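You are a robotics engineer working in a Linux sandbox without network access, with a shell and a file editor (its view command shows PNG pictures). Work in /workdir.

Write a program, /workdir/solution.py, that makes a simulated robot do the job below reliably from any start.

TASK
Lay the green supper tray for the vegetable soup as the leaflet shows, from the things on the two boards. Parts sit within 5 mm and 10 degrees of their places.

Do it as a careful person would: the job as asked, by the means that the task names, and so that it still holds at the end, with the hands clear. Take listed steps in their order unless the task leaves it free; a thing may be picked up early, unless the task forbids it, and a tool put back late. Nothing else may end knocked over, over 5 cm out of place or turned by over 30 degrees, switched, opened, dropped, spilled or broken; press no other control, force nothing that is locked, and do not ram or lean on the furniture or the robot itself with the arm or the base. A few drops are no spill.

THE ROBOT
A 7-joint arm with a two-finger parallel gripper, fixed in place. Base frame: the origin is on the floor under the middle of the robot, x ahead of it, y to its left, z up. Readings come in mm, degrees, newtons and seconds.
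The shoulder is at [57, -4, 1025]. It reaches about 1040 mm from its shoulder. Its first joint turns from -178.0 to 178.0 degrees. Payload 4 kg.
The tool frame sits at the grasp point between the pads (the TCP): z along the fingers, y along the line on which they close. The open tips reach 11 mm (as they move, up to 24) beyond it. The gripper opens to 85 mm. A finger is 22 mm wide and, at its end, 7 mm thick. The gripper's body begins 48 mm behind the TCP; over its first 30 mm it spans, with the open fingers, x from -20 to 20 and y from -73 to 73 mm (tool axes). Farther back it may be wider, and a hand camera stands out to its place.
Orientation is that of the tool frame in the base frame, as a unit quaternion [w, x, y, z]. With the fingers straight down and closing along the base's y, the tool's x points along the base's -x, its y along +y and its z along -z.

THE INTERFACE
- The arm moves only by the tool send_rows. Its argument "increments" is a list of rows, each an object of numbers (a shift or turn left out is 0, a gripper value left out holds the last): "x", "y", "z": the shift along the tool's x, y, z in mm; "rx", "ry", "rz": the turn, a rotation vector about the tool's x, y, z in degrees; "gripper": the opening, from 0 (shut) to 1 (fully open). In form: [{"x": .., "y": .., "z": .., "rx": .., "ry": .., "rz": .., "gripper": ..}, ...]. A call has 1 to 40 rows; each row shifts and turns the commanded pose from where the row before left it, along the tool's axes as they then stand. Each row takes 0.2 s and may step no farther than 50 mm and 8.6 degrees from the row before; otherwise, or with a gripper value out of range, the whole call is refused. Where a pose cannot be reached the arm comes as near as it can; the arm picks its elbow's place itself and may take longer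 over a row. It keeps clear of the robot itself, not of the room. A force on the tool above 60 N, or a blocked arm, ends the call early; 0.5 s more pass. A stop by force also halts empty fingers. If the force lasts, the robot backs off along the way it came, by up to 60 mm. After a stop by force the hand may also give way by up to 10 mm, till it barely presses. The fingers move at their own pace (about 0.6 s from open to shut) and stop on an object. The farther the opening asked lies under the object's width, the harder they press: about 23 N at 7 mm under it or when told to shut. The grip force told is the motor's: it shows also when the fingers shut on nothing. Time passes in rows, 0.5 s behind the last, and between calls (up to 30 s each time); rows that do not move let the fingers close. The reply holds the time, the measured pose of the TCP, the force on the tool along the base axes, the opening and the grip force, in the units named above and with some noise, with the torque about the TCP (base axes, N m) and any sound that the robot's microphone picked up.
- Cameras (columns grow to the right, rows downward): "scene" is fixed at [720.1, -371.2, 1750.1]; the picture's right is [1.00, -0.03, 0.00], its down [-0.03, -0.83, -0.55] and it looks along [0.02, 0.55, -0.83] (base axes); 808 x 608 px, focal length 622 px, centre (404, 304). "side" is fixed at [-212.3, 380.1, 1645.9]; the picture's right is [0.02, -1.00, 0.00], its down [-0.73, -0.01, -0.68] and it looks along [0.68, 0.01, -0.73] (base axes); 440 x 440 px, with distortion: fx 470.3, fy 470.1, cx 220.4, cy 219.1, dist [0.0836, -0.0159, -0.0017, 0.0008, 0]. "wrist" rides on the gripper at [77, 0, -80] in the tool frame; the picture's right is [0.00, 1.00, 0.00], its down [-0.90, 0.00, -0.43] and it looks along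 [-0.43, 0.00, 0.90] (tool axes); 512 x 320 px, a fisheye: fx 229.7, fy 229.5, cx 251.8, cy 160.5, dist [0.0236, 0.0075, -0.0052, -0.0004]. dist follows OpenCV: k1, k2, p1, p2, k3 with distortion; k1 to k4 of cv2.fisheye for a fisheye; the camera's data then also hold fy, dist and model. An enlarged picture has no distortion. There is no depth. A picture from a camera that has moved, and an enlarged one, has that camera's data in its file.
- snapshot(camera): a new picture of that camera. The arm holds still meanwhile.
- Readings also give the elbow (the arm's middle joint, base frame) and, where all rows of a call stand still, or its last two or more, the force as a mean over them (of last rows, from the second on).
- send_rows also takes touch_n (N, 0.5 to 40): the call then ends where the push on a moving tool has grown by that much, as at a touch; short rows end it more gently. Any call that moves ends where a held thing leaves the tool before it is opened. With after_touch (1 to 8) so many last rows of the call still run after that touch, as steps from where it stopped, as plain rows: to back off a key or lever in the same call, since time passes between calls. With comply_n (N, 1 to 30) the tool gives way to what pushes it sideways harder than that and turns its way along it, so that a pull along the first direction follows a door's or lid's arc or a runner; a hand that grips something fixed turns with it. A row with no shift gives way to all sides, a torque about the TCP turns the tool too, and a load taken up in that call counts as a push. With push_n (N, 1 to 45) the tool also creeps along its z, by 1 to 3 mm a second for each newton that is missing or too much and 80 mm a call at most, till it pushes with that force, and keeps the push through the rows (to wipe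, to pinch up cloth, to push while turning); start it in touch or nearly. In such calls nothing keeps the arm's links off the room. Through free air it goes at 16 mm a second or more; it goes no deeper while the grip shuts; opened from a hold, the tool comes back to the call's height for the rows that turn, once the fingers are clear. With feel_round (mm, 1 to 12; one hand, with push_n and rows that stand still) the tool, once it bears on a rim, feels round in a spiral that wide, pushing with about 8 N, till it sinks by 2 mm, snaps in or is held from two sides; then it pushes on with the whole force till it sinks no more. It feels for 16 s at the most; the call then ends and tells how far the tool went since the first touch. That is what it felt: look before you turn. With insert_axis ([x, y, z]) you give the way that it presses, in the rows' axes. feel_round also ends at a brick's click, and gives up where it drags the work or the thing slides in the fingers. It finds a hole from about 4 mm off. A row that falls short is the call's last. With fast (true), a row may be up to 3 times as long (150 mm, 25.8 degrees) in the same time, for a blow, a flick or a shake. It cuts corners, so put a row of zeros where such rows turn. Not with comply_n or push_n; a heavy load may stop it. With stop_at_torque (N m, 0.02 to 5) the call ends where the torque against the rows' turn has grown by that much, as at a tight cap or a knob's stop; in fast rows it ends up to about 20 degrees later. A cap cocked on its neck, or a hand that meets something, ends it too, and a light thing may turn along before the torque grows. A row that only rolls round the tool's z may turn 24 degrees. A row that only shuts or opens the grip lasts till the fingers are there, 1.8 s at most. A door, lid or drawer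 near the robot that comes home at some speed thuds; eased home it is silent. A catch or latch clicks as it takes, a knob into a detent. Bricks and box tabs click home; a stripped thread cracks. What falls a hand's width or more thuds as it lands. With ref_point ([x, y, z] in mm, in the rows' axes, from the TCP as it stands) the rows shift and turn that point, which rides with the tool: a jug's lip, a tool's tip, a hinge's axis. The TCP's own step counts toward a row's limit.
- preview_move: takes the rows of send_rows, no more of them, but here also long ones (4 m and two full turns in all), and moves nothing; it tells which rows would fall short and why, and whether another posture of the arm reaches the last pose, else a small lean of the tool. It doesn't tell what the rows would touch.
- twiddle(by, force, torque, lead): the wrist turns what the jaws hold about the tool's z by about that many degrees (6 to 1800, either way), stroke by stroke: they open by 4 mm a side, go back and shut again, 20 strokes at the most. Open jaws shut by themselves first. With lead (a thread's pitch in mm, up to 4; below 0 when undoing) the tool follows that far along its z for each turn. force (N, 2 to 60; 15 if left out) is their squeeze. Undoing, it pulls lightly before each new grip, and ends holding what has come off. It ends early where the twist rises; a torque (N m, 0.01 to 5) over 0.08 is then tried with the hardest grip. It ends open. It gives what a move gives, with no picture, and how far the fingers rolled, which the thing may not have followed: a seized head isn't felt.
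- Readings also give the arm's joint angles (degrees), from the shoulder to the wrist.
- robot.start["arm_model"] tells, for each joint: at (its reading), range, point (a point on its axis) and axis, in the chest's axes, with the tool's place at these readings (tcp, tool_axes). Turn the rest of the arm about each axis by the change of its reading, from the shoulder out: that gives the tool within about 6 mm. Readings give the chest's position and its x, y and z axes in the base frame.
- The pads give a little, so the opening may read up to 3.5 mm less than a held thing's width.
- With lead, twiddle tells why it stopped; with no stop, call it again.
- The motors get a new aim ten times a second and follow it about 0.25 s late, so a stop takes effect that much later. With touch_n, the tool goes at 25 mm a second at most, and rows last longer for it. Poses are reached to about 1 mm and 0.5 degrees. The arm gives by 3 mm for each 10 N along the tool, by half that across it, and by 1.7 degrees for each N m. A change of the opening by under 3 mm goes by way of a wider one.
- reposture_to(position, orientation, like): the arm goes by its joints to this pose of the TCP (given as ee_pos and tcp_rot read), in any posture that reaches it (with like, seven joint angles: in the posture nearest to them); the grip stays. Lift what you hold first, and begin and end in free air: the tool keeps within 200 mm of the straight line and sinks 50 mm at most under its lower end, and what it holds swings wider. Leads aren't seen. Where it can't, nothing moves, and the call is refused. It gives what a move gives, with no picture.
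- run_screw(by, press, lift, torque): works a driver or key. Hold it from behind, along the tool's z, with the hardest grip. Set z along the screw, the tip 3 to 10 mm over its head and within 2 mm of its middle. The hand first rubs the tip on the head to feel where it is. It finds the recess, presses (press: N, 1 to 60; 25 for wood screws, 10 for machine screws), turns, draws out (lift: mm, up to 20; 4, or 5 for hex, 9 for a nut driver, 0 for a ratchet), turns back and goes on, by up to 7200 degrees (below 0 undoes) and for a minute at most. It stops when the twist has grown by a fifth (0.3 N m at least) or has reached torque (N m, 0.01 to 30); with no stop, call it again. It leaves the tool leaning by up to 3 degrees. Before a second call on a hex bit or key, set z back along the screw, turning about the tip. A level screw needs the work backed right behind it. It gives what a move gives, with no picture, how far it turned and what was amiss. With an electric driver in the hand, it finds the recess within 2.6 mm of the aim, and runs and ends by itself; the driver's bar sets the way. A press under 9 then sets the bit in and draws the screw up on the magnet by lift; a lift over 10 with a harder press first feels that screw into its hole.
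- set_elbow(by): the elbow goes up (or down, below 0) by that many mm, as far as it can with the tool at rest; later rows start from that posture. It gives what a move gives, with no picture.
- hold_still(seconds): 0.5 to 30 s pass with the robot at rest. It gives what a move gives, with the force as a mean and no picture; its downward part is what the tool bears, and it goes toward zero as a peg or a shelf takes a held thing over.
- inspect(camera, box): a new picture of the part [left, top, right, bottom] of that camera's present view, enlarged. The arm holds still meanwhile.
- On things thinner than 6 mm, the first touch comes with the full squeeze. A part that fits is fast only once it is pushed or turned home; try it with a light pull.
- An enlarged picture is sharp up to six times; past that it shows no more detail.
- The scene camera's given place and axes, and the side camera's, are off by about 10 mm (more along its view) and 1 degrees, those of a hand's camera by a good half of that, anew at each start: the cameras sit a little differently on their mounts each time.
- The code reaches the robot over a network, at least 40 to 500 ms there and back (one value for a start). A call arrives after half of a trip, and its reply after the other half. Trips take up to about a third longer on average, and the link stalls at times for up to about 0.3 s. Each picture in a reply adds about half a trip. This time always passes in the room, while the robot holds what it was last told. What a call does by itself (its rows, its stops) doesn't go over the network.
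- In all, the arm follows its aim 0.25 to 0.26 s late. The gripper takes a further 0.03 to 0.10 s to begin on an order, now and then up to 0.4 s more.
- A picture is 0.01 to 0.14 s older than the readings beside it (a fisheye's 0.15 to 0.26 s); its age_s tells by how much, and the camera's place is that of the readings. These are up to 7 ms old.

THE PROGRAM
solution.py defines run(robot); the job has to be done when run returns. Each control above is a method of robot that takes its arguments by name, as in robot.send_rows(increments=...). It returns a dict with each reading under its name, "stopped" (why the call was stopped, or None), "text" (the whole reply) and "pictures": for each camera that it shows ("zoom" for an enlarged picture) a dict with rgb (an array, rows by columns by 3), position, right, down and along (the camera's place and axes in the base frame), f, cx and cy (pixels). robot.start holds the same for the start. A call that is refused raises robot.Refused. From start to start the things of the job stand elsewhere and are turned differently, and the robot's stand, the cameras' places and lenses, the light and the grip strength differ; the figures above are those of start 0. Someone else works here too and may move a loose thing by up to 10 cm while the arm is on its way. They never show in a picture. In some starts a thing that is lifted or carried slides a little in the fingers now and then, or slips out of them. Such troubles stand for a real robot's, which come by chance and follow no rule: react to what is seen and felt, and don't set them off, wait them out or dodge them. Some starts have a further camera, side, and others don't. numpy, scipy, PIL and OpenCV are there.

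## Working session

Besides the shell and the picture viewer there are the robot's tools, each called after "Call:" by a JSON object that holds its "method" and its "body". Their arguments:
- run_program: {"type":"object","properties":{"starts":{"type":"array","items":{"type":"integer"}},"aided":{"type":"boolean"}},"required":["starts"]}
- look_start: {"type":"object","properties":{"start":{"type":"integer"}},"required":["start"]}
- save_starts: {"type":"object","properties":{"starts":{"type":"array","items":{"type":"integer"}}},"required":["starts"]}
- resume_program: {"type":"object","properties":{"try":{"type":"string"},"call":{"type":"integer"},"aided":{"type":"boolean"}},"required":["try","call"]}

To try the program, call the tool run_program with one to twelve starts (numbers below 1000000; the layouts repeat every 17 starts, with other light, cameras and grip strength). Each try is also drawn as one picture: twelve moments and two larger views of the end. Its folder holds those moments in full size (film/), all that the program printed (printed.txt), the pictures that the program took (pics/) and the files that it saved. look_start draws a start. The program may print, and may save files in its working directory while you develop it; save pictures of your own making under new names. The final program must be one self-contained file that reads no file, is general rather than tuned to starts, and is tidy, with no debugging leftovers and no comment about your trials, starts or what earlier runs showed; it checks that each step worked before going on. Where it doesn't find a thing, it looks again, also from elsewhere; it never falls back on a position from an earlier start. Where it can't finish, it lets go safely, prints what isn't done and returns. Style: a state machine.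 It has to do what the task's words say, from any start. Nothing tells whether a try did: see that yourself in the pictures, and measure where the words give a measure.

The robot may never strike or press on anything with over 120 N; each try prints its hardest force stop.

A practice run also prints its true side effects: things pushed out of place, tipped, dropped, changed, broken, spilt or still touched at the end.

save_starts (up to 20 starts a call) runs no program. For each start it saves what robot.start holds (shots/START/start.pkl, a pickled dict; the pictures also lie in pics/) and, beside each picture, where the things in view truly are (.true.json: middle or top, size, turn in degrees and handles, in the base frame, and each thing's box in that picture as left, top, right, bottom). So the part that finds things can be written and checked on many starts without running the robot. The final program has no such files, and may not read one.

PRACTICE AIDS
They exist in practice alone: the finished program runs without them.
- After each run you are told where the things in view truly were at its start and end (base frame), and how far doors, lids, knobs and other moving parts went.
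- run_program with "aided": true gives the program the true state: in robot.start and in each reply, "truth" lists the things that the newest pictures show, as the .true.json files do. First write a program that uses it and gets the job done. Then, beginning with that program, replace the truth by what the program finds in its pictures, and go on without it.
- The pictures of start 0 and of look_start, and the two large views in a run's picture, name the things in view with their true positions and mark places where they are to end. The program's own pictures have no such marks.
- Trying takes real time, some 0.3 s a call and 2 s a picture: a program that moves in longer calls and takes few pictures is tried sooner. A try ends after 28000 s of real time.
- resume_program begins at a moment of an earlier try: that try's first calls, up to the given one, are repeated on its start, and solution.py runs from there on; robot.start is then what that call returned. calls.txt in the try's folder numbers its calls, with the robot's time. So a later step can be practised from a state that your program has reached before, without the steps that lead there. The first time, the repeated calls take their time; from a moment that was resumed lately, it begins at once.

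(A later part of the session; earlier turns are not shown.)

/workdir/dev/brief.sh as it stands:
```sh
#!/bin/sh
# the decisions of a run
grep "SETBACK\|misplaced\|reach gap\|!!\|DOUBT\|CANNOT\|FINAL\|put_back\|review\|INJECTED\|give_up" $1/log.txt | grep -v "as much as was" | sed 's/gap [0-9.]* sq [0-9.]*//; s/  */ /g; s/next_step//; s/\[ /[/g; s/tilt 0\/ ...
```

```bash
cd /workdir; cat src/d_plan.py
```

```text
# ---------------------------------------------------------------- the room

@dataclass(eq=False)
class Thing:
    name: str
    shape: Shape
    pose: np.ndarray

    @property
    def middle(self):
        return apply(self.pose, self.shape.middle)

    @property
    def bottom(self):
        return apply(self.pose, self.shape.corners)[:, 2].min()

    @property
    def lean(self):
        return angle_between(self.pose[:3, 2], UP)

    @property
    def period(self):
        """The turn about the upright that leaves it looking the same."""
        return self.shape.symmetry if self.lean < 45 else 360

    @property
    def turns(self):
        return self.period > 0

    @property
    def sliding(self):
        """The spread of a fit in which it stays flat on its support."""
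        return 5, 5, 0, 0, 0, 5 * self.turns

    def along(self, direction):
        """The same thing, turned end for end if that leaves it alike and points its x towards a direction."""
        return replace(self, pose=self.pose @ turn(z=180 * (self.period == 180 and self.pose[:3, 0] @ direction < 0)))

    def has_left(self, pose, slack=5):
        """Whether it is farther from a pose than fitting it or setting it down accounts for."""
        turned = abs(wrap(yaw(self.pose) - yaw(pose))) * self.turns
        return np.linalg.norm(self.middle - apply(pose, self.shape.middle)) > slack or turned > slack


def outside_rounded(points, length, width, radius):
    """How far points lie outside a rectangle with round corners."""
    q = np.abs(points[..., :2]) - [length / 2 - radius, width / 2 - radius]
    return np.linalg.norm(np.maximum(q, 0), axis=-1) + np.minimum(q.max(-1), 0) - radius


def vacant(spots, things, room):
    """Which spots have that much room beside the things."""
    free = np.ones(len(spots), bool)
    for thing in things:
        entry, leaving = thing.shape.hull.span(apply(inverse(thing.pose), spots), thing.pose[2, :3], room)
        free &= entry > leaving
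    return free


class World:
    """What is known of the table: its height, the tray, the boards and the parts."""

    def __init__(self, table):
        self.table = table
        self.tray = None
        self.boards = []
        self.ribs = []
        self.parts = {}

    @property
    def supports(self):
        return self.boards + [self.tray] * bool(self.tray)

    def others(self, thing):
        return [part for part in self.parts.values() if part is not thing]

    def floor(self, points):
        """The height of the table, board or tray under each point."""
        points = np.asarray(points, float)
        height = np.zeros(points.shape[:-1])
        for board in self.boards:
            height[outside_rounded(apply(inverse(board.pose), points), 280, 215, 12) < 0] = BOARD_TOP
        if self.tray:
            rim = outside_rounded(apply(inverse(self.tray.pose), points), 320, 215, 25)
            height = np.maximum(height, np.interp(rim, *TRAY_WALL))
        return self.table + height

    @property
    def outline(self):
        """The sides of the area that the tray and the boards take up: outward normals and offsets."""
        corners = np.vstack([apply(thing.pose, thing.shape.corners) for thing in self.supports])
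        return ConvexHull(corners[:, :2]).equations

    def on_table(self, spots):
        """Which spots lie behind the table's edge, which runs close in front of the tray and the boards."""
        front = np.array([side for side in self.outline if side[:2] @ self.tray.pose[:2, 1] < -0.9])
        return (spots[:, :2] @ front[:, :2].T + front[:, 2]).max(1) < 55

    def base_of(self, part):
        base = LEAFLET[part.name][0]
        return self.tray if base == 'tray' else self.parts[base]

    def place_of(self, part):
        """Where the leaflet wants a part, given where its base now stands."""
        base, on_base = self.base_of(part), LEAFLET[part.name][1]
        if base is self.tray:
            return base.pose @ on_base
        wanted = self.place_of(base)
        place = base.along(wanted[:3, 0]).pose @ on_base
        # A part with play on its base makes up for half of what that is off.
        off = np.clip((inverse(place) @ wanted @ on_base)[:2, 3], -4, 4)
        return place @ shift(*off * {'bowl': (0.5, 0.5), 'toast': (0.5, 0)}.get(part.shape.kind, 0))

    def load_of(self, thing):
        """The parts that rest on or in a thing, in the leaflet's order."""
        return [part for part in map(self.parts.get, LEAFLET)
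                if part and 2 < part.bottom - thing.bottom < thing.shape.height + 3
                and not vacant(part.middle[None], [thing], 0)[0]]

    def first_to_move(self, part, *strays):
        """What has to be moved first for laying a part: what lies on it or at its place, or else itself."""
        there = replace(part, pose=self.place_of(part))
        part = next((stray for stray in strays if not vacant(apply(stray.pose, stray.shape.points), [there], 2).all()),
                    part)
        while self.load_of(part):
            part = self.load_of(part)[-1]
        return part

    def put(self, thing, pose):
        """Takes a new pose for a thing; if it has really moved, its load has gone with it."""
        if distance(pose, thing.pose) > 4:
            for part in self.load_of(thing):
                part.pose = pose @ inverse(thing.pose) @ part.pose
        thing.pose = pose

    def misplacement(self, part):
        """How far a part, or any place on it, is from where it should be, and by what angle."""
        error = inverse(self.place_of(part)) @ part.pose
        if part.turns:
            error = error @ turn(z=wrap(yaw(error), part.period) - yaw(error))
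        spots = np.array([part.shape.middle] + [pose[:3, 3] for base, pose in LEAFLET.values() if base == part.name])
        if not part.shape.symmetry:
            spots = spots * UP
        angle = np.linalg.norm(rotation_vector(error)) if part.shape.symmetry else angle_between(error[:3, 2], UP)
        return float(np.linalg.norm(apply(error, spots) - spots, axis=1).max()), float(angle)


class Relief:
    """A height map of the parts, grown by several margins, for keeping the hand clear of them."""
    CELL, STRIDE, MARGINS = 2.0, 10.0, (0, 2, 4, 8, 14)
    WORK_MARGIN, CLUTTER_HEIGHT = 45.0, 110.0

    def __init__(self, world, without=None):
        self.world = world
        work = np.vstack([SHOULDER + circle(300, 0), *(part.middle + circle(60, 0) for part in world.parts.values()),
                          *(apply(thing.pose, thing.shape.corners) for thing in world.supports)])
        self.origin = work[:, :2].min(0) - 100
        heights = np.zeros(self.cells(work.max(0) + 100), np.float32)
        for thing in world.others(without) + world.ribs:
            for solid in thing.shape.solids:
                self.draw(heights, thing.pose, solid)
        # Other tableware may stand anywhere but between the robot and the tray, the boards and the parts.
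        free = np.zeros(heights.shape, np.uint8)
        cv2.fillConvexPoly(free, cv2.convexHull(self.cells(work)[:, ::-1].astype(np.int32)), 1)
        heights[cv2.dilate(free, self.disc(self.WORK_MARGIN)) == 0] = world.table + self.CLUTTER_HEIGHT
        self.maps = [cv2.dilate(heights, self.disc(margin)) + margin for margin in self.MARGINS]
        floor = world.floor(self.spots(0, heights.shape)).astype(np.float32)
        self.roof = np.maximum(self.maps[-1], cv2.dilate(floor, self.disc(self.MARGINS[-1])) + self.MARGINS[-1])

    def disc(self, radius):
        return cv2.getStructuringElement(cv2.MORPH_ELLIPSE, (2 * int(radius / self.CELL) + 1,) * 2)

    def cells(self, points):
        return np.round((points[..., :2] - self.origin) / self.CELL).astype(int)

    def spots(self, first, last):
        """The middles of a block of cells."""
        cells = np.stack(np.indices(np.subtract(last, first)), -1) + first
        return np.pad(cells * self.CELL + self.origin, ((0, 0), (0, 0), (0, 1)))

    def draw(self, heights, pose, solid):
        corners = self.cells(apply(pose, solid.corners))
        first, last = corners.min(0), corners.max(0) + 1
        low, high = solid.span(apply(inverse(pose), self.spots(first, last)), pose[2, :3])
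        block = heights[first[0]:last[0], first[1]:last[1]]
        np.maximum(block, np.where(low < high, high, 0), out=block)

    def above(self, points, heights):
        """How high each point is above one of the maps."""
        cells = np.clip(self.cells(points), 0, np.array(heights.shape) - 1)
        return points[..., 2] - heights[cells[..., 0], cells[..., 1]]

    def clearance(self, points):
        """The widest margin that the points keep, or how deep they lie in something as a negative."""
        points = points[points[:, 2] < self.world.table + 140]
        if not len(points):
            return self.MARGINS[-1]
        depth = min(self.above(points, self.maps[0]).min(), (points[:, 2] - self.world.floor(points)).min())
        if depth < 0:
            return depth
        return max(margin for margin, heights in zip(self.MARGINS, self.maps) if self.above(points, heights).min() >= 0)

    def raised(self, poses, points, steepness):
        """The poses, each as low as the points that ride on the tool allow, with no sudden climb."""
        riding = points @ poses[:, :3, :3].transpose(0, 2, 1) + poses[:, None, :3, 3]
        least = poses[:, 2, 3] + 6 - self.above(riding, self.roof).min(1)
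        least[[0, -1]] = np.maximum(least[[0, -1]], poses[[0, -1], 2, 3])
        apart = np.abs(np.arange(len(poses))[:, None] - np.arange(len(poses)))
        poses = poses.copy()
        poses[:, 2, 3] = (least - steepness * self.STRIDE * np.maximum(apart - 1, 0)).max(1)
        return poses

    def strides(self, start, goal):
        count = max(distance(start, goal) / self.STRIDE, abs(hand_angles(start)[0] - hand_angles(goal)[0]) / 6, 8)
        shares = np.linspace(0, 1, int(count) + 1)
        return shares, np.array(between(start, goal, shares))

    def route(self, start, goal, hand):
        """The legs of a way for the empty hand: up, across over everything, and down."""
        poses = self.strides(start, goal)[1]
        poses[:, 2, 3] = np.maximum(poses[:, 2, 3], self.raised(poses, hand, 0.5)[:, 2, 3])
        return [[start, poses[0]], list(poses), [poses[-1], goal]]

    def carrying_route(self, start, goal, hand, load):
        """The same with a load: low, and as little as may be over other things or near the table's edge."""
        shares, straight = self.strides(start, goal)
        middle = load.mean(0)
        line = apply(start, middle) + np.outer(shares, apply(goal, middle) - apply(start, middle))
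        side = unit(np.cross(UP, line[-1] - line[0]))
        outline, ways = self.world.outline, []
        for bow, skew in [(0, 1), *product((-150, -100, -60, -30, 30, 60, 100, 150), (0.6, 1, 1.7))]:
            path = line + np.outer(bow * np.sin(np.pi * shares ** skew), side)
            poses = straight.copy()
            poses[:, :3, 3] = path - poses[:, :3, :3] @ middle
            poses = self.raised(poses, np.vstack([hand, load]), 1.5)
            riding = load @ poses[:, :3, :3].transpose(0, 2, 1) + poses[:, None, :3, 3]
            fall = riding[..., 2].min(1) - self.world.floor(path)
            over_things = (self.above(riding, self.maps[2]) < riding[..., 2] - self.world.table).mean(1)
            outward = (path[:, :2] @ outline[:, :2].T + outline[:, 2]).max(1)
            risk = 25 + fall + 150 * np.sqrt(over_things) + np.maximum(outward + 70, 0) ** 2 / 40
            ways.append((risk[1:] @ (np.linalg.norm(np.diff(path, axis=0), axis=1) + 1), poses))
        ways = [poses for _, poses in sorted(ways, key=lambda way: way[0])]
        poses = next((way for way in ways if min(map(reach_margin, way[::2])) > -3), ways[0])
        return [[start, poses[0]], list(poses), [poses[-1], goal]]


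# ---------------------------------------------------------------- grasps

@dataclass(eq=False)
class Grasp:
    tool: np.ndarray       # the tool's pose in the thing's frame
    width: float           # of the thing between the pads
    opening: float         # before gripping
    merit: float = 0.0
    tilt: np.ndarray = field(default_factory=shift)    # how the closing pads move the thing, in its own frame


def side_grasp(contact, heading, pitch, lowest, width, opening, merit):
    """Upright pads about a contact point, with the lowest corner of the tips at a given height."""
    tool = shift(*contact) @ downward(heading, pitch)
    tip_height = lowest + PAD_HALF_WIDTH * abs(np.sin(np.radians(pitch)))
    beyond = (contact[2] - tip_height) / np.cos(np.radians(pitch))
    return Grasp(tool @ shift(z=beyond - fingertip(width)), width, opening, merit)


def rim_grasps(rim, depth, wall, hand, opening):
    """Pinches all round a rim (radius, height).

    wall and hand each give a lean outwards and how far inside the rim the pads' middle passes:
    wall for pads that lie flat on the wall, hand for the open fingers as they come.
    """
    def pinch(around, flip, lean, inside):
        return (turn(z=around) @ shift(rim[0], 0, rim[1]) @ turn(y=lean) @ shift(x=-inside)
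                @ downward(90 + flip) @ shift(z=depth - fingertip(4)))

    return [Grasp(pinch(*way, *hand), 4, opening, (hand[0] - wall[0]) / 2,
                  pinch(*way, *hand) @ inverse(pinch(*way, *wall))) for way in product(range(0, 360, 15), (0, 180))]


def upright_grasps(shape):
    pitches, both, around, steep = range(-30, 31, 5), (0, 180), range(0, 360, 15), (-10, 0, 10, 20, 35)
    if shape.kind == 'block':
        return [side_grasp((x, 0, 19), h, p, 10.5, 54, 54 + room, loss - abs(p - 10) / 10 - abs(x) / 12)
                for x in range(-36, 37, 12) for h in both for p in pitches for room, loss in ((12, 0), (7, -5))]
    if shape.kind == 'rack':
        return [side_grasp((x, 0, 17), h, p, 6, 53, 53 + room, loss - abs(p - 5) / 5 - x ** 2 / 120)
                for x in (0, -25.5, 25.5, -40, 40) for h in both for p in range(-50, 51, 5)
                for room, loss in ((15, 0), (7, -5))]
    if shape.kind == 'toast':
        return ([side_grasp((0, 0, 44), h, p, 32, 11, 21, -abs(p - 10) / 10) for h in both for p in pitches]
                + [side_grasp((0, 0, 54), h, 0, 51.7, 11, 16, -14) for h in both]
                + [side_grasp((-25 * np.sign(p) * np.cos(np.radians(h)), 0, 44), h, p, 29, 11, 21, -6)
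                   for h in both for p in (-55, -45, 45, 55)])
    if shape.kind == 'pot':
        return [side_grasp((0, 0, 40), h, p, 27, 31, 45, -abs(p) / 5) for h in around for p in steep]
    if shape.kind == 'cruet':
        return [side_grasp((0, 0, 60), h, p, 48, 36, 50, -abs(p) / 5) for h in around for p in steep]
    if shape.kind == 'spoon':
        return [side_grasp((x, 0, 4), h, p, 0.8, width, width + 11, -abs(p) / 15 - abs(x - 18) / 5)
                for x, width in ((10, 18), (18, 14.5), (26, 13), (34, 13)) for h in both for p in range(-40, 41, 10)]
    if shape.kind == 'bowl':
        return rim_grasps((50.7, 54), 18, (8.7, 1), (8.7, 1), 18)
    return [grasp for lean in (50, 45, 40, 35) for grasp in rim_grasps((60.9, 17.6), 12, (58, 2.1), (lean, 5.5), 17)]


# Grasps on fallen things: the kind's rest, the contact in that rest, the width there, and the tips' heights.
FALLEN_GRASPS = {'pot': [(1, (9, 0, 15.5), 31, (4, 9))], 'cruet': [(1, (2, 0, 18), 36, (6, 12))],
                 'toast': [(1, (5, 0, 70), 11, (55,)), (2, (0, 0, 5.4), 58, (0.9, 3))],
                 'rack': [(1, (0, 0, 48), 53, (38,)), (2, (12.7, 0, 36), 31, (22,)), (3, (0, 0, 16), 53, (6,))]}


@lru_cache(maxsize=None)
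def grasps_of(shape):
    """The ways to hold a kind of thing, however it rests."""
    grasps = upright_grasps(shape)
    for rest, contact, width, heights in FALLEN_GRASPS.get(shape.kind, []):
        for twist, heading, pitch, height in product(shape.twists, (0, 180), (-50, -40, -20, 0, 20, 40, 50), heights):
            grasp = side_grasp(contact, heading, pitch, height, width, width + 11, -9 - (height - heights[0]) / 2)
            grasps.append(replace(grasp, tool=twist @ inverse(shape.rests[rest]) @ grasp.tool))
    return grasps


def backed_off(tool):
    """The pose from which the open pads slide down, in their own plane, to a grasp."""
    return shift(*22 * unit(UP - tool[:3, 1] * tool[2, 1])) @ tool


def release_opening(grasp):
    return grasp.opening if grasp.width < 5 else grasp.width + (7 if 12 <= grasp.width < 54 else 4)


def workable(pose, grasps):
    """For each grasp, whether the hand would come from above, with pads that close about level or on a rim."""
    _, closing, pointing = (pose[2, :3] @ np.array([grasp.tool[:3, :3] for grasp in grasps])).T
    return (pointing < -0.55) & ((np.abs(closing) < 0.6) | (grasps[0].width < 5))


BEST_RATE = 18.0


def rate_pose(relief, pose, grasp, opening):
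    """How good it is to come to and leave a grasp on a thing with that pose; -inf if it is out of reach."""
    if not workable(pose, [grasp])[0]:
        return -np.inf
    tool = pose @ grasp.tool
    backed = backed_off(tool)
    margin = min(reach_margin(tool), reach_margin(shift(z=70) @ backed))
    if margin < 0:
        return -np.inf
    points = np.vstack([hand_shape(round(size)).points for size in (opening, grasp.width)])
    clear = min(relief.clearance(apply(there, points)) for there in (tool, backed))
    heading, _, arm = hand_angles(tool)
    return (4 * np.sqrt(clear) if clear >= 0 else 4 * clear - 10) + min(margin, 30) / 10 - abs(heading - arm) / 60


@dataclass(eq=False)
class Plan:
    grasp: Grasp
    goal: np.ndarray
    twist: np.ndarray      # how the part is set down, in the frame of its goal
    aside: bool            # whether the goal is a free spot, not the part's place
    score: float


@lru_cache(maxsize=None)
def grasps_into(shape, ranks):
    """The grasps with which a thing can be set down in one of these of its rests."""
    grasps = grasps_of(shape)
    fit = np.any([workable(shape.rests[rank] @ twist, grasps) for rank in ranks for twist in shape.twists], axis=0)
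    return list(compress(grasps, fit))


def best_picks(relief, pose, grasps, count):
    """The best of the grasps on a thing with that pose, each with its score."""
    picks = []
    for grasp in sorted(compress(grasps, workable(pose, grasps)), key=lambda grasp: -grasp.merit):
        if len(picks) < count or picks[-1][1] < grasp.merit + BEST_RATE:
            picks.append((grasp, rate_pose(relief, pose, grasp, grasp.opening) + grasp.merit))
            picks = sorted(picks, key=lambda pick: -pick[1])[:count]
    return [pick for pick in picks if pick[1] > -np.inf]


def plans_to(relief, part, picks, goal, twists, bonus=None):
    """Plans that join each pick to each twist at a goal; a free spot comes with a bonus."""
    for (grasp, score), twist in product(picks, twists):
        score += rate_pose(relief, goal @ twist, grasp, release_opening(grasp)) + (bonus or 0)
        if score > -np.inf:
            swung = abs(hand_angles(goal @ twist @ grasp.tool)[0] - hand_angles(part.pose @ grasp.tool)[0])
            faces_away = not part.turns and abs(yaw(twist)) > 1    # a round part had best keep its front to the diner
            score -= swung / 40 + angle_between(twist[:3, 2], UP) / 5 + 2 * faces_away
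            yield Plan(grasp, goal, twist, bonus is not None, score)


def ranked(plans):
    return sorted(plans, key=lambda plan: -plan.score)


def plans_for(world, part):
    """Ways to take a part straight to its place, the best first."""
    relief, shape = Relief(world, without=part), part.shape
    twists = [twist @ shift(z=0.1 * abs(tilt)) @ turn(x=tilt) for twist in shape.twists
              for tilt in ((0, -4, 4) if shape is TOAST else (0,))]
    picks = best_picks(relief, part.pose, grasps_into(shape, range(1)), 60 if shape.symmetry else 14)
    return ranked(plans_to(relief, part, picks, world.place_of(part), twists))


def free_spots(world, part, waiting):
    """Roomy spots near the part and well within reach, off the place of the part that waits; each with a score."""
    size = max(np.abs(apply(rest, part.shape.corners)[:, :2]).max() for rest in part.shape.rests[:1 + (part.lean > 30)])
    area = grid(np.linspace(-1, 1, 15) * (130 - size), np.linspace(-1, 1, 11) * (95 - size), [0])
    spots = np.vstack([apply(support.pose, area) for support in world.supports])
    spots[:, 2] = world.floor(spots)
    things = world.others(part) + world.ribs + [replace(waiting, pose=world.place_of(waiting))]
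    room = sum(vacant(spots, things, size + extra) * 1.0 for extra in (12, 28, 44, 60, 75))
    effort = np.linalg.norm(spots - part.middle, axis=1) + 2 * np.abs(np.linalg.norm(spots[:, :2], axis=1) - 640)
    scores = np.where(room > 0, 2 * room - effort / 50 - 4 * ~vacant(spots, [world.tray], 0), -np.inf)
    for _ in range(4):
        best = scores.argmax()
        if scores[best] > -np.inf:
            yield spots[best], scores[best]
        scores = np.where(np.linalg.norm(spots - spots[best], axis=1) > 100, scores, -np.inf)


def stagings_for(world, part, waiting):
    """Ways to set a part aside, upright or so that the next grasp brings it nearer to that."""
    relief, shape, plans = Relief(world, without=part), part.shape, []
    now = np.argmax([max((rest @ twist)[2, :3] @ part.pose[2, :3] for twist in shape.twists) for rest in shape.rests])
    spots = list(free_spots(world, part, waiting))
    for rank, rest in enumerate(shape.rests[:now + 1]):
        picks = best_picks(relief, part.pose, grasps_into(shape, (rank,)), 10)
        for (spot, bonus), spin in product(spots, range(0, 360, 30) if rank or shape.symmetry else [0]):
            stage = shift(*spot) @ turn(z=spin) @ rest
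            if picks and relief.clearance(apply(shift(z=1) @ stage, shape.points)) >= 8:
                onward = best_picks(relief, stage, grasps_into(shape, range(rank)), 1) if rank else [(None, 10)]
                for _, ease in onward:
                    plans += plans_to(relief, part, picks, stage, shape.twists, bonus + ease - 10 - 12 * rank)
    return ranked(plans)
```

```bash
cd /workdir; cat src/h_job.py
```

```text
# ---------------------------------------------------------------- the job

MAX_SETBACKS, MAX_PICKS = 10, 14   # for each part
MAX_REVIEWS = 4
AIM, TOLERANCE = 2.6, 4.0          # how well a part is to be laid; how far off it may stay at last
AIM_ANGLE, TOLERANCE_ANGLE = 5, 8.5
BASE_SHARE = 0.85                  # of both, for a part that others stand on
SLID = 4, 2.5, 20, 10, 12, 4       # the spread of a fit to a part that has all but slipped from the fingers


class Job:
    """The state machine: each state is a method that returns the next one."""

    def __init__(self, robot):
        self.robot, self.arm, self.world = robot, Arm(robot), World(TABLE_HEIGHT)
        self.watcher = Watcher(robot, self.arm, self.world)
        self.laid = set()
        self.setbacks, self.picks, self.layings, self.stagings, self.misses = (Counter() for _ in range(5))
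        self.reviews = 0
        self.part = self.plan = None
        self.pictures = []       # of the part as it stands
        self.source = None       # the part's pose when it was taken
        self.held = None         # the part's pose in the tool's frame, while it is in the hand
        self.way_out = []        # poses that take the fingers clear of the part
        self.trail = []          # spots where a dropped part may lie

    def run(self):
        state = self.survey
        while state:
            try:
                state = state()
            except (Setback, self.robot.Refused) as trouble:
                name = self.part.name if self.part else 'survey'
                print(f'{name}: {trouble}')
                self.setbacks[name] += 1
                if state in (self.give_up, self.withdraw):
                    state = self.withdraw if state == self.give_up else self.report
                else:
                    state = self.recover if self.setbacks[name] < MAX_SETBACKS else self.give_up

    # ------------------------------------------------------------ states

    def survey(self):
        self.watcher.survey(stagger=(0, 60, -60)[self.setbacks['survey'] % 3])
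        return self.next_step

    def next_step(self):
        """Goes on with the first step of the leaflet that is not done, or is no longer."""
        seen, parts = self.part, self.world.parts
        self.laid = {name for name in self.laid if self.is_laid(parts[name], patience=1)}
        if not self.todo:
            return self.withdraw if seen is self.world.tray or self.reviews >= MAX_REVIEWS else self.review
        self.part = self.world.first_to_move(*map(parts.get, self.todo))
        return self.choose_grasp if self.part is seen else self.look

    def look(self):
        self.watcher.get_ready(self.part.middle)
        self.pictures = self.watcher.views(self.part.middle, 240)
        return self.locate

    def locate(self):
        """Takes the part's pose from the newest pictures, or searches for it, and notes whether it is laid."""
        part, watcher = self.part, self.watcher
        if self.trail or not watcher.confirm(part, self.pictures):
            near = [part.middle + offset for offset in circle(180, 0, count=4)]
            if not watcher.find(part, self.trail + [part.middle] + near):
                raise Setback('it is not to be seen')
            self.trail, self.pictures = [], []
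        else:
            watcher.refresh(self.pictures, but=part)
        # The more often a part has been laid, the less closely it has to lie.
        if self.is_laid(part, patience=1 if self.world.load_of(part) else (self.layings[part.name] - 1) / 2):
            self.laid.add(part.name)
        return self.next_step

    def choose_grasp(self):
        """Plans the part's way to its place; to a free spot if it is in the way, or cannot be taken there at once."""
        world, part = self.world, self.part
        if self.picks[part.name] >= MAX_PICKS:
            return self.give_up
        waiting = world.parts[self.todo[0]]
        plans = plans_for(world, part) if part is waiting else []
        if not plans or plans[0].score < 5 and self.stagings[part.name] < (4 if part.lean > 20 else 1):
            plans = ranked(plans + stagings_for(world, part, waiting))
        for plan in sorted(plans, key=lambda plan: 3 * self.misses[part.name, plan.grasp] - plan.score)[:24]:
            pick, place = part.pose @ plan.grasp.tool, plan.goal @ plan.twist @ plan.grasp.tool
            if plan.score > -15 and self.arm.can_follow([shift(z=70) @ pick, pick, shift(z=70) @ pick,
                                                         shift(z=70) @ place, place]):
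                self.plan = plan
                return self.reach
        raise Setback('the hand cannot get at it')

    def reach(self):
        """Over the part, a second look, and down round it."""
        arm, part, grasp = self.arm, self.part, self.plan.grasp
        arm.open_to(grasp.opening)
        self.watcher.go(self.way_from(part.pose @ grasp.tool)[-1])
        seen, picture = self.watch_spot()
        part.pose = refine(seen, self.pictures + [picture], self.world.others(part), part.sliding).pose
        pick = part.pose @ grasp.tool
        backed, hover = self.way_from(pick)
        arm.settle(hover)
        self.way_out = [hover]
        if not arm.feel(backed, 5, 4):
            raise Setback('the fingers met something on the way down')
        self.way_out = [backed, hover]
        arm.settle(backed)
        if not arm.feel(pick, 3, 4) and distance(arm.tool, pick) > 2.5:
            raise Setback('the fingers met something beside it')
        return self.grip

    def grip(self):
        arm, part, grasp = self.arm, self.part, self.plan.grasp
        self.watch_spot()
        self.source = part.pose
        self.picks[part.name] += 1
        arm.open_to(grasp.width - 4.5 if part.shape is TOAST else 0)
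        if not self.holds() or arm.gap > grasp.width + 5:
            raise Setback(f'the fingers closed to {arm.gap:.0f} mm, not {grasp.width:.0f}')
        x, _, z = (inverse(arm.tool) @ part.pose @ grasp.tool)[:3, 3]
        self.held = shift(x, 0, z) @ inverse(grasp.tool) @ grasp.tilt
        self.trail = [part.middle]
        self.way_out = [shift(z=28) @ arm.aim]
        arm.move(*self.way_out, speed=80)
        self.watch_hand()
        return self.carry

    def carry(self):
        """To above the goal, where it looks at the part in the hand and at what it is to stand on."""
        self.way_out = []
        for _ in range(3):
            over = self.over(self.seat())
            self.carry_to(over)
            picture = self.watch_hand()
            if not self.plan.aside and not self.watcher.still_there(self.world.base_of(self.part), picture):
                return self.put_back
            if distance(self.over(self.seat()), over) < 12:
                return self.set_down
        raise Setback('it keeps shifting')

    def set_down(self):
        arm, part = self.arm, self.part
        # After a setback it tries a little to one side, a new one each time.
        misses = self.misses[part.name, 'place']
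        seat = shift(*apply(turn(z=137 * misses), (1.3 * (misses > 1), 0, 0))) @ self.seat()
        self.way_out = [self.over(seat)]
        for halt in (shift(z=-11) @ self.over(seat), shift(z=4) @ seat):
            if arm.feel(halt, 3, 3):
                arm.settle(halt)
        for _ in range(3):    # a touch high up may be no more than rubbing on a socket's wall
            before = arm.tool[2, 3]
            untouched = arm.feel(shift(z=-8) @ seat, 1, 2.5)
            self.check_hold()
            if untouched or arm.tool[2, 3] < seat[2, 3] + 4 or arm.tool[2, 3] > before - 1:
                break
        height = arm.tool[2, 3] - seat[2, 3]
        if height > 13:    # less than that is a slide in the fingers
            self.watch_hand()
            height = 3 + arm.tool[2, 3] - self.seat()[2, 3]
        if untouched or height > 13 or height < -3.5 - 2 * misses and not self.plan.aside:
            self.misses[part.name, 'place'] += 1
            raise Setback('it stops short of its place' if height > 0 else 'nothing bears it at its place')
        return self.release

    def release(self):
        self.let_go(self.goal @ self.plan.twist)
        self.part.pose = self.goal
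        if self.plan.aside:
            self.stagings[self.part.name] += 1
            return self.look
        self.layings[self.part.name] += 1
        return self.check

    def check(self):
        """Looks from three sides at the part just laid and at what it stands on."""
        self.watcher.get_ready(self.part.middle)
        self.pictures = self.watcher.all_round(self.part.middle, 260)
        self.watcher.confirm(self.world.base_of(self.part), self.pictures)
        return self.locate

    def review(self):
        """A last look at the whole tray; what is no longer in its place is laid again."""
        world, watcher = self.world, self.watcher
        self.part, self.reviews = world.tray, self.reviews + 1
        pictures = watcher.all_round(world.tray.middle, 300)
        watcher.confirm(world.tray, pictures)
        self.laid = {name for name in LEAFLET
                     if watcher.confirm(world.parts[name], pictures) or watcher.settle(world.parts[name])}
        return self.next_step

    def recover(self):
        """Back to free air, and on from where things now stand."""
        arm = self.arm
        if self.part is None:
            return self.survey
        if self.part is self.world.tray:
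            return self.review
        if self.held is not None and self.holds():
            arm.move(*self.way_out or [shift(z=20) @ arm.aim], speed=80)
            return self.put_back if self.setbacks[self.part.name] % 3 == 0 else self.carry
        if self.held is not None:
            self.trail = list(np.linspace(apply(arm.tool @ self.held, self.part.shape.middle), self.trail[0], 3))
            self.held, self.way_out = None, [shift(z=40) @ arm.aim]
        elif self.way_out:
            self.misses[self.part.name, self.plan.grasp] += 1
            arm.open_to(self.plan.grasp.opening)
        self.leave()
        return self.look

    def put_back(self):
        """Returns the part to where it was taken from, to start afresh."""
        arm, seat = self.arm, self.seat(self.source)
        self.carry_to(shift(z=35) @ seat)
        self.way_out = [arm.aim]
        arm.feel(shift(z=-3) @ seat, 1.5, 2.5)
        self.check_hold()
        self.let_go(self.source)
        return self.look_at_base

    def look_at_base(self):
        watcher, base = self.watcher, self.world.base_of(self.part)
        watcher.get_ready(base.middle)
        if not watcher.confirm(base, watcher.all_round(base.middle, 300)) and base is not self.world.tray:
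            watcher.find(base, [base.middle])
        return self.look

    def give_up(self):
        if self.held is not None and self.holds():
            self.arm.move(shift(z=20) @ self.arm.aim, speed=80)
            self.put_back()
        return self.withdraw

    def withdraw(self):
        """Takes the hand clear of everything."""
        arm = self.arm
        if self.held is not None and self.holds():
            arm.feel(shift(z=self.world.table - arm.aim[2, 3]) @ arm.aim, 2, 2.5)
        if self.held is not None or self.way_out:
            arm.open_to(self.plan.grasp.opening)
        self.leave()
        arm.move(shift(z=max(0, self.world.table + 230 - arm.aim[2, 3])) @ arm.aim)
        return self.report

    def report(self):
        print('Not done: ' + ', '.join(self.todo) + '.' if self.todo else 'The tray is laid.')

    # ------------------------------------------------------------ what the states share

    @property
    def todo(self):
        return [name for name in LEAFLET if name not in self.laid]

    @property
    def goal(self):
        return self.plan.goal if self.plan.aside else self.world.place_of(self.part)

    def is_laid(self, part, patience):
        """Whether a part is in its place: as closely as is aimed at with no patience, within tolerance with all."""
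        off, turned = self.world.misplacement(part)
        if any(base == part.name for base, _ in LEAFLET.values()):
            off /= BASE_SHARE
        return (off <= np.interp(patience, (0, 1), (AIM, TOLERANCE))
                and turned <= np.interp(patience, (0, 1), (AIM_ANGLE, TOLERANCE_ANGLE)))

    def way_from(self, tool):
        """Out of a grasp along the pads, then up till the hand is above the part."""
        backed = backed_off(tool)
        lowest = apply(backed, hand_shape(round(self.arm.gap)).corners)[:, 2].min()
        top = apply(self.part.pose, self.part.shape.corners)[:, 2].max()
        return [backed, shift(z=max(8, top + 14 - lowest)) @ backed]

    def leave(self):
        way, self.way_out = self.way_out, []
        if way and not self.arm.move(*way, speed=70):
            raise Setback('the hand cannot back off')

    def holds(self):
        return self.arm.squeeze > 2.5 and self.arm.gap > max(1.5, self.plan.grasp.width - 7)

    def check_hold(self):
        if not self.holds():
            raise Setback('it slipped out of the fingers')

    def carry_to(self, goal):
        arm = self.arm
        legs = Relief(self.world, without=self.part).carrying_route(
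            arm.aim, goal, hand_shape(round(arm.gap)).points, apply(self.held, self.part.shape.points))
        try:
            arm.travel(legs, speed=120)
        finally:
            self.check_hold()

    def watch_spot(self):
        """Makes sure, from where the hand is, that the part has kept its spot. Gives the fit and the picture."""
        part = self.part
        picture = self.watcher.picture(part.middle, part.shape.radius + 45)
        match = self.watcher.refit(part, [picture])
        if not (match.good or match.edges > SURE) or match.thing.has_left(part.pose, slack=7):
            self.misses[part.name, self.plan.grasp] += 0.5
            raise Setback('it is no longer where it was')
        return match.thing, picture

    def watch_hand(self):
        """Measures how the part now lies between the pads."""
        arm, part = self.arm, self.part
        self.check_hold()
        part.pose = arm.tool @ self.held
        picture = self.watcher.picture(part.middle, part.shape.radius + 25)
        pads = arm.tool @ shift(z=fingertip(arm.gap) - 8)
        pads = pads @ turn(y=np.degrees(np.arctan2(-pads[2, 0], -pads[2, 2])))
        width = self.plan.grasp.width
        snug = np.array([1, 0.4, 7, 1.5, 4, 1.5] if width < 5 else [1, 0.4, 7, 0.5, 1.5 if width < 12 else 4, 0.7])
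        others = self.world.others(part)
        best = track(part, [picture], others, snug, pads)
        for spread in (snug * (5, 2, 2, 3, 5, 3), SLID):
            if not best.clear:
                match = track(part, [picture], others, spread, pads)
                swung = angle_between(match.thing.pose[:3, 2], part.pose[:3, 2])    # one picture allows a mirror image
                best = match if match.edges > best.edges + 0.06 and swung < 35 else best
        if best.edges < (0.48 if best.good else SURE):
            raise Setback('it is not to be seen in the hand')
        part.pose = best.thing.pose
        self.held = inverse(arm.tool) @ part.pose
        return picture

    def drop(self, goal):
        """How far the hand has to follow a part that it holds tilted, as that settles about its lowest point."""
        corners, tilt = self.part.shape.corners, self.plan.grasp.tilt
        lowest = corners[apply(tilt, corners)[:, 2].argmin()]
        return goal[:3, :3] @ (apply(tilt, lowest) - lowest)

    def seat(self, goal=None):
        """The tool's pose at which the held part touches down, with its middle over that of its goal."""
        goal = self.goal @ self.plan.twist if goal is None else goal
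        tilt, middle = self.plan.grasp.tilt, self.part.shape.middle
        x, y, _ = apply(goal, middle) - apply(goal @ tilt, middle)
        return shift(x, y, -self.drop(goal)[2]) @ goal @ tilt @ inverse(self.held)

    def over(self, seat):
        if self.plan.aside:
            return shift(z=22) @ seat
        base = self.world.base_of(self.part)
        return shift(z=base.shape.height + 16 - LEAFLET[self.part.name][1][2, 3]) @ seat

    def let_go(self, goal):
        arm, opening, drop = self.arm, release_opening(self.plan.grasp), self.drop(goal)
        self.held, self.trail = None, []
        if np.linalg.norm(drop) > 1:
            arm.open_to(opening - 5)
            arm.send([shift(*drop * share) @ arm.aim for share in np.arange(1, 9) / 8],
                     np.linspace(opening - 5, opening + 3, 8))
        else:
            arm.open_to(opening)
        self.part.pose = goal
        self.way_out = self.way_from(arm.aim)
        self.leave()


def run(robot):
    Job(robot).run()
```

```bash
cd /workdir; cat src/g_watch.py; sh dev/brief.sh runs/033_start218 | cut -c1-200 | tail -60
```

```text
# ---------------------------------------------------------------- looking

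TABLE_HEIGHT = 730.0                   # until the survey has measured it
SIGHT = CAMERA_IN_TOOL @ turn(x=14)    # looks into the middle of what the fingers leave free
SIGHT_PITCH = angle_between(SIGHT[:3, 2], UP)
SURE = 0.72                            # a share of edges that a displaced shape does not reach
LOOSE = 5, 5, 5, 6, 6, 5               # the spread of a fit in which a thing may lean
# Views along the tray, which differ enough to calibrate the camera: sideways, away, aside, slant.
SURVEY = ((-330, 340, 10, 10), (0, 340, -70, -10), (0, 260, -60, 35), (0, 260, 0, -25),
          (0, 340, 0, 10), (0, 260, 60, 35), (0, 340, 70, 0), (330, 340, 0, 10))


class Watcher:
    """Moves the hand camera about and keeps the world's things up to date from its pictures."""

    def __init__(self, robot, arm, world):
        self.robot, self.arm, self.world = robot, arm, world
        self.lens = robot.start['pictures']['wrist']
        self.mount, self.white = shift(), np.full(3, 200.0)

    def picture(self, target, radius):
        """An enlarged picture of all within a radius of the target, from where the hand is."""
        local = apply(inverse(self.arm.tool @ CAMERA_IN_TOOL @ self.mount), target)
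        centre, focal = np.array([self.lens['cx'], self.lens['cy']]), self.lens['f']
        limits = centre - [0.78 * focal, centre[1]], centre + [0.78 * focal, 0.68 * focal]
        middle = centre + focal * np.radians(angle_between(local, UP)) * unit(local[:2])
        middle = np.clip(middle, limits[0] + 30, limits[1] - 30)
        half = focal * np.arctan(radius / np.linalg.norm(local))
        part = np.clip([middle - half, middle + half], *limits).astype(int).ravel().tolist()
        picture = Picture(self.robot.inspect(camera='wrist', box=part)['pictures']['zoom'], self.arm.gap)
        picture.pose, picture.white = picture.given @ self.mount, self.white
        return picture

    def go(self, tool):
        self.arm.travel(Relief(self.world).route(self.arm.aim, tool, hand_shape(round(self.arm.gap)).points))

    def viewpoint(self, target, away, aside=0, slant=0):
        """A clear pose within reach from which the camera sees the target; None if there is none."""
        relief, hand = Relief(self.world), hand_shape(round(self.arm.gap)).points
        changes = product((0, -25, 25, -50, 50, -80, 80), (0, 10, 20, 30, 40, -15), (0, 40, 80))
        for turned, steeper, farther in sorted(changes, key=lambda c: abs(c[0]) / 2 + abs(c[1]) + c[2] / 5):
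            tool = downward(bearing(target) + aside + turned, SIGHT_PITCH + slant + steeper)
            tool = shift(*(target - apply(tool @ SIGHT, (0, 0, away + farther)))) @ tool
            if reach_margin(tool) > 8 and relief.above(apply(tool, hand), relief.roof).min() > 10:
                return tool
        return None

    def views(self, target, away, ways=((0, 0),), radius=None):
        """Pictures of a target from each (aside, slant) that the arm can take."""
        pictures = []
        for way in ways:
            tool = self.viewpoint(target, away, *way)
            if tool is not None:
                self.go(tool)
                pictures.append(self.picture(target, radius or 0.62 * away))
        return pictures

    def get_ready(self, target):
        """Rights the arm's posture if need be, high above the target, and takes the fingers out of the view."""
        arm = self.arm
        high = self.viewpoint(target, 350) if arm.askew else None
        if high is not None:
            raised = shift(z=high[2, 3] - arm.aim[2, 3]) @ arm.aim
            self.go(raised if reach_margin(raised) > 0 else high)
            arm.reposture(high)
        arm.open_to(FULL_OPENING)

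    def all_round(self, target, away):
        return self.views(target, away, ((0, 0), (-60, 18), (60, 18)))

    # ------------------------------------------------------------ the first survey

    def tray_in(self, pictures, centre, radius):
        return search(Thing('tray', TRAY, shift()), pictures, [],
                      lambda spots: np.full(len(spots), self.world.table), centre, radius)

    def glimpse_tray(self):
        """Roughly where the tray is: by the fixed camera, or else by looking round with the hand."""
        rows, columns = self.robot.start['pictures']['scene']['rgb'].shape[:2]
        scene = Picture(self.robot.inspect(camera='scene', box=[0, 0, columns, rows])['pictures']['zoom'])
        scene.white = white_of([scene])
        match = self.tray_in([scene], SHOULDER + [350, 0, 0], 800)
        for direction in (0, 40, -40, 80, -80):
            if match.colour > 0.55 and match.edges > 0.25:
                return match.thing
            spot = apply(turn(z=direction), (600, 0, self.world.table))
            self.arm.reposture(self.viewpoint(spot, 420))
            pictures = self.views(spot, 420, radius=1000)
            pictures[0].white = white_of(pictures)
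            match = self.tray_in(pictures, spot, 400)
        raise Setback('the green tray is not to be seen')

    def survey(self, stagger):
        """Calibrates the hand camera on the tablecloth, then finds the tray, the boards and the parts."""
        world = self.world
        glimpse = self.glimpse_tray()
        self.arm.reposture(self.viewpoint(glimpse.middle, 340, 0, 14))
        self.arm.open_to(FULL_OPENING)
        right = glimpse.along(np.cross(glimpse.middle, UP)).pose[:3, 0]    # the diner sits on the robot's side
        pictures = []
        for sideways, away, aside, slant in SURVEY:
            target = glimpse.middle - right * (sideways + stagger)
            pictures += self.views(target, away, [(aside + stagger / 4, slant)], radius=1000)
        self.white = white_of(pictures)
        for picture in pictures:
            picture.white = self.white
        calibration = calibrate(pictures, world.table)
        if calibration is None:
            raise Setback('the pictures of the tablecloth do not agree')
        self.mount, world.table = calibration
        match = self.tray_in(pictures, glimpse.middle, 130)
        if not match.good:
            raise Setback('the green tray is not where it was glimpsed')
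        world.tray, world.boards, world.ribs, world.parts = match.thing.along(right), [], [], {}
        self.find_boards(pictures)
        self.find_parts()

    def find_boards(self, pictures):
        world = self.world
        for _ in range(2):
            match = search(Thing('board', BOARD, shift()), pictures, [],
                           lambda spots: np.where(vacant(spots, world.supports, 90), world.table, np.nan),
                           world.tray.middle, 520, keep=6)
            if match.edges < 0.4 or match.colour < 0.25:
                raise Setback('a board is not to be seen')
            world.boards.append(match.thing.along(world.tray.pose[:3, 0]))

    def find_parts(self):
        world = self.world
        scenes = [(board, self.views(board.middle, 320, ((0, 0), (50, 15), (-50, 15)))) for board in world.boards]
        for name, shape in SHAPES.items():
            part, others = Thing(name, shape, shift()), world.others(None)
            matches = []
            for board, pictures in scenes:
                if not any(match.clear for match in matches):
                    def floor(spots):
                        return np.where(vacant(spots, [board], 0), np.nan, self.free_floor(spots, others))

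                    matches.append(search(replace(part, pose=board.pose), pictures, others, floor, board.middle, 170))
            match = best_of(matches)
            part.pose = match.thing.pose
            if not match.good and not self.find(part, [thing.middle for thing in world.supports]):
                raise Setback(f'the {name} is not to be seen')
            world.parts[name] = part
            if shape is TOAST:
                world.ribs.append(Thing('ribs', RIBS, part.pose))
            scenes.sort(key=lambda scene: distance(scene[0].pose, part.pose))

    # ------------------------------------------------------------ keeping track

    def free_floor(self, spots, others):
        return np.where(vacant(spots, others, 6) & self.world.on_table(spots), self.world.floor(spots), np.nan)

    def refit(self, thing, pictures):
        """The best match of a resting thing: where it was, or as far off as someone may have pushed it."""
        others = self.world.others(thing)

        def floor(spots):
            return np.full(len(spots), self.world.table) if thing.shape is TRAY else self.free_floor(spots, others)

        match = track(thing, pictures, others, thing.sliding)
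        if match.edges < SURE or not match.good:
            elsewhere = search(thing, pictures, others, floor, thing.middle, 115, keep=3)
            if elsewhere.good and elsewhere.quality > match.quality + 0.05:
                match = elsewhere
        return replace(match, thing=match.thing.along(thing.pose[:3, 0]))

    def confirm(self, thing, pictures):
        """Takes a resting thing's pose from the pictures; a new spot has to bear a look from three sides."""
        match = self.refit(thing, pictures)
        if match.good and match.thing.has_left(thing.pose):
            match = self.refit(thing, self.all_round(match.thing.middle, 200 + thing.shape.radius / 2))
        if match.good:
            self.world.put(thing, match.thing.pose)
        return match.good

    def still_there(self, base, picture):
        """Whether what a held part is to stand on has kept its spot, for all that can be seen past the part."""
        others = self.world.others(base)
        match = judge(base, [picture], others)
        if match.sight > 0.2 and match.edges > 0.4:
            return True
        pictures = [self.picture(base.middle, 1000)]
        match = judge(refine(base, pictures, others, base.sliding), pictures, others)
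        return match.sight < 0.12 or match.edges > 0.4 and not match.thing.has_left(base.pose)

    def doubtful(self, thing, pictures):
        """Whether pictures that should show a thing well do not."""
        match = judge(thing, pictures, self.world.others(thing))
        return match.sight > 0.55 * len(pictures) and match.edges < 0.33

    def refresh(self, pictures, but=None):
        """Follows up every thing that the pictures show to have left its spot."""
        for thing in [self.world.tray, *self.world.others(but)]:
            if self.doubtful(thing, pictures) and not self.confirm(thing, pictures) and thing.shape is not TRAY:
                self.find(thing, [thing.middle])

    def settle(self, part):
        """A close look from three sides at a part that may lean; tells whether it was seen."""
        pictures, others = self.all_round(part.middle, 240), self.world.others(part)
        match = track(part, pictures, others, LOOSE)
        if match.colour > 0.3 and not match.clear:
            tumbled = tumble(match.thing, pictures, others, self.world.table)
            match = tumbled if tumbled.good and tumbled.edges > max(0.5, match.edges + 0.04) else match
        if match.good:
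            part.pose = match.thing.pose
            corners = apply(part.pose, part.shape.corners)
            sunk = corners[:, 2].min() - self.world.floor(corners).max()
            if part.lean < 3 and abs(sunk) < 3:
                level = shift(*part.middle) @ swing(part.pose[:3, 2], UP) @ shift(*-part.middle) @ part.pose
                part.pose = shift(z=self.world.floor(corners).max() - level[2, 3]) @ level
                part.pose = refine(part, pictures, others, part.sliding).pose
            self.refresh(pictures, but=part)
        return match.good

    def find(self, part, spots):
        """Looks for a part, standing or fallen, about each spot in turn; tells whether it was found."""
        world, others = self.world, self.world.others(part)
        relief = Relief(world, without=part)

        def on_things(points):
            tops = points[:, 2] - relief.above(points, relief.maps[0])
            return np.where(vacant(points, others, 6), np.nan, np.maximum(tops, world.floor(points)))

        for spot in spots:
            spot = np.append(spot[:2], world.table + 20)
            pictures = self.all_round(spot, 310)
            matches = [Match(part, 0.0, 0.0, 0.0)]
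            if len(world.parts) == len(SHAPES):
                matches.append(track(replace(part, pose=world.place_of(part)), pictures, others, LOOSE))
            for floor, pose in product((lambda points: self.free_floor(points, others), on_things), part.shape.rests):
                if not any(match.clear for match in matches):
                    matches.append(search(replace(part, pose=pose), pictures, others, floor, spot, 170, loose=True))
            match = best_of(matches)
            if match.quality > 0.42:
                was, part.pose = part.pose, match.thing.pose
                if self.settle(part):
                    return True
                part.pose = was
        return False
 149.3 cruet block reach score 21.0 w54 pick -46 [-18. -17. 0.] place -43 call 33
 177.8 INJECTED DROP [717. 221. 779.] height 35
 179.4 SETBACK it slipped out of the fingers
 224.4 cruet block reach score 31.8 w54 pick -44 [-10. -11. 0.] place -43
 292.8 cruet block  misplaced [1.1 0. ] out/side -0.2 1.1 ERR [1. -0.3 -1. ] yaw -0.1 TRAY ERR [0.4 -0.3 -0.2] yaw -0.1
 305.2 salt pot reach score 28.1 w31 pick -1 [0. 0. 0.] place 2 call 103
 366.3 salt pot  misplaced [0.8 0. ] out/side -0.4 0.7 ERR [1.2 -0.1 -1. ] TRAY ERR [0.4 -0.3 -0.2] yaw -0.1
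 378.8 pepper pot reach score 26.5 w31 pick -1 [-0. -0. 0.] place 2 call 139
 443.7 pepper pot  misplaced [1.2 0. ] out/side 1.2 0.3 ERR [0.5 0.4 -1. ] TRAY ERR [0.4 -0.3 -0.2] yaw -0.1
 454.4 olive oil cruet reach score 34.5 w36 pick -16 [-0. -0. 0.] place -13 call 174
 527.1 olive oil cruet  misplaced [0.3 0. ] out/side -0.2 0.2 ERR [1.3 0.2 -1.5] TRAY ERR [0.4 -0.3 -0.2] yaw -0.1
 538.9 almond oil cruet reach score 34.8 w36 pick -16 [-0. -0. 0.] place -13 call 213
 607.7 almond oil cruet  misplaced [1.9 0. ] out/side 1.8 0.6 ERR [0.5 -0.1 -1.5] TRAY ERR [0.4 -0.3 -0.2] yaw -0.1
 619.5 saucer reach score 23.6 w4 pick -19 [43. -15. 0.] place -13 call 249
 698.8 saucer  misplaced [1.1 0. ] out/side -0.8 -0.9 ERR [0.9 0.1 -1. ] TRAY ERR [1.2 0.3 -0.2] yaw -0.0
 715.2 bowl reach score 35.4 w4 pick 56 [-5. -7. 0.] place 62 call 291
 776.8 bowl  misplaced [0.3 0. ] out/side 0.1 -0.3 ERR [1.2 -0.2 -0.5] TRAY ERR [1.2 0.3 -0.2] yaw -0.0
 785.1 toast rack reach score 31.2 w53 pick 131 [8. 7. 0.] place 47 call 326
 857.2 toast rack  misplaced [1.3 0.5] out/side -0.2 -1.0 ERR [1.2 0.2 -0.5] yaw -0.4 TRAY ERR [1.2 0.5 -0.2] yaw 0.0
 873.1 far toast reach score 18.1 w11 pick -46 [-11. -10. 0.] place -43 call 362
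 900.8 INJECTED DROP [755. 14. 803.] height 43
 902.4 SETBACK it slipped out of the fingers
 950.2 far toast reach score 26.0 w11 pick -45 [-6. -4. 0.] place -43
 969.7 SETBACK it is no longer where it was
1138.1 far toast reach score 25.9 w11 pick -45 [2. 3. 0.] place -42
1293.2 far toast  misplaced [26. 96.5] out/side -9.0 -1.3 ERR [12.7 -12.3 -17.7] tilt 96/175 yaw 11.2 TRAY ERR [1.2 0.5 -0.2] yaw 0.0
1293.2 far toast reach score -4.9 w11 pick 137 [19. 22. 0.] place 30 ASIDE [693. 73. 786.] up [-1. 0. 0.]
1335.4 SETBACK nothing bears it at its place
1337.4 far toast put_back 
1666.2 SETBACK it is not to be seen
1952.3 SETBACK it is not to be seen
2030.2 far toast  misplaced [15.8 92.6] out/side -34.3 -0.4 ERR [-6.7 6. -15.8] tilt 93/175 yaw 3.3 TRAY ERR [1.2 0.5 -0.2] yaw 0.0
2030.2 far toast reach score -5.5 w11 pick -43 [26. 27. 0.] place 0 ASIDE [693. 73. 768.] up [0. 0. 1.]
2062.0 SETBACK it is no longer where it was
2091.7 far toast  misplaced [15.9 92.6] out/side -34.6 -0.3 ERR [-6.9 6.4 -15.8] tilt 93/175 yaw 3.4 TRAY ERR [1.2 0.5 -0.2] yaw 0.0
2091.7 far toast reach score -7.9 w11 pick 137 [26. 27. 0.] place 150 ASIDE [693. 73. 768.] up [0. 0. 1.]
2226.4 far toast reach score 15.5 w58 pick 60 [34. -20. 0.] place 1 ASIDE [693. 73. 786.] up [-1. 0. 0.]
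2303.9 far toast reach score 18.9 w11 pick -91 [42. -1. 0.] place -43
2380.5 far toast  misplaced [0.5 0.7] out/side 0.0 -0.5 ERR [0.8 0.1 -1. ] yaw 0.4 TRAY ERR [1.2 0.5 -0.2] yaw 0.0
2399.7 DOUBT near toast
2399.7 middle toast reach score 18.2 w11 pick -46 [-7. -7. 0.] place -44 call 792
2428.4 INJECTED DROP [664. 102. 788.] height 28
2430.0 SETBACK it slipped out of the fingers
2478.5 middle toast reach score 18.0 w11 pick -43 [-7. -7. 0.] place -44
2540.1 middle toast  misplaced [0.9 0.3] out/side -0.8 0.5 ERR [0.1 0.5 -1. ] yaw 0.3 TRAY ERR [1.2 0.5 -0.2] yaw 0.0
2552.8 near toast reach score 22.0 w11 pick -46 [-18. -17. 0.] place -44 call 856
2576.4 INJECTED DROP [784. 19. 802.] height 42
2578.0 SETBACK it slipped out of the fingers
2624.2 near toast reach score 22.6 w11 pick -45 [-16. -13. 0.] place -44
2691.3 near toast  misplaced [1.2 0.4] out/side 0.7 1.0 ERR [1.2 0.3 -1. ] yaw 0.3 TRAY ERR [1.2 0.5 -0.2] yaw 0.0
2703.6 spoon reach score 27.8 w13 pick 131 [30. 26. 0.] place 47 call 925
2770.9 spoon  misplaced [0.6 0.1] out/side 0.4 -0.4 ERR [-0.2 -1.1 -1. ] tilt 0/23 yaw -0.1 TRAY ERR [1.3 0.3 -0.2] yaw -0.0
2770.9 spoon review 
2803.9 FINAL [('cruet ', 2.7, 0.4), ('salt p', 0.7, 0.0), ('pepper', 1.4, 0.0), ('olive ', 0.5, 0.0), ('almond', 2.5, 0.0), ('saucer', 1.0, 0.0), ('bowl', 0.4, 0.0), ('to
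```

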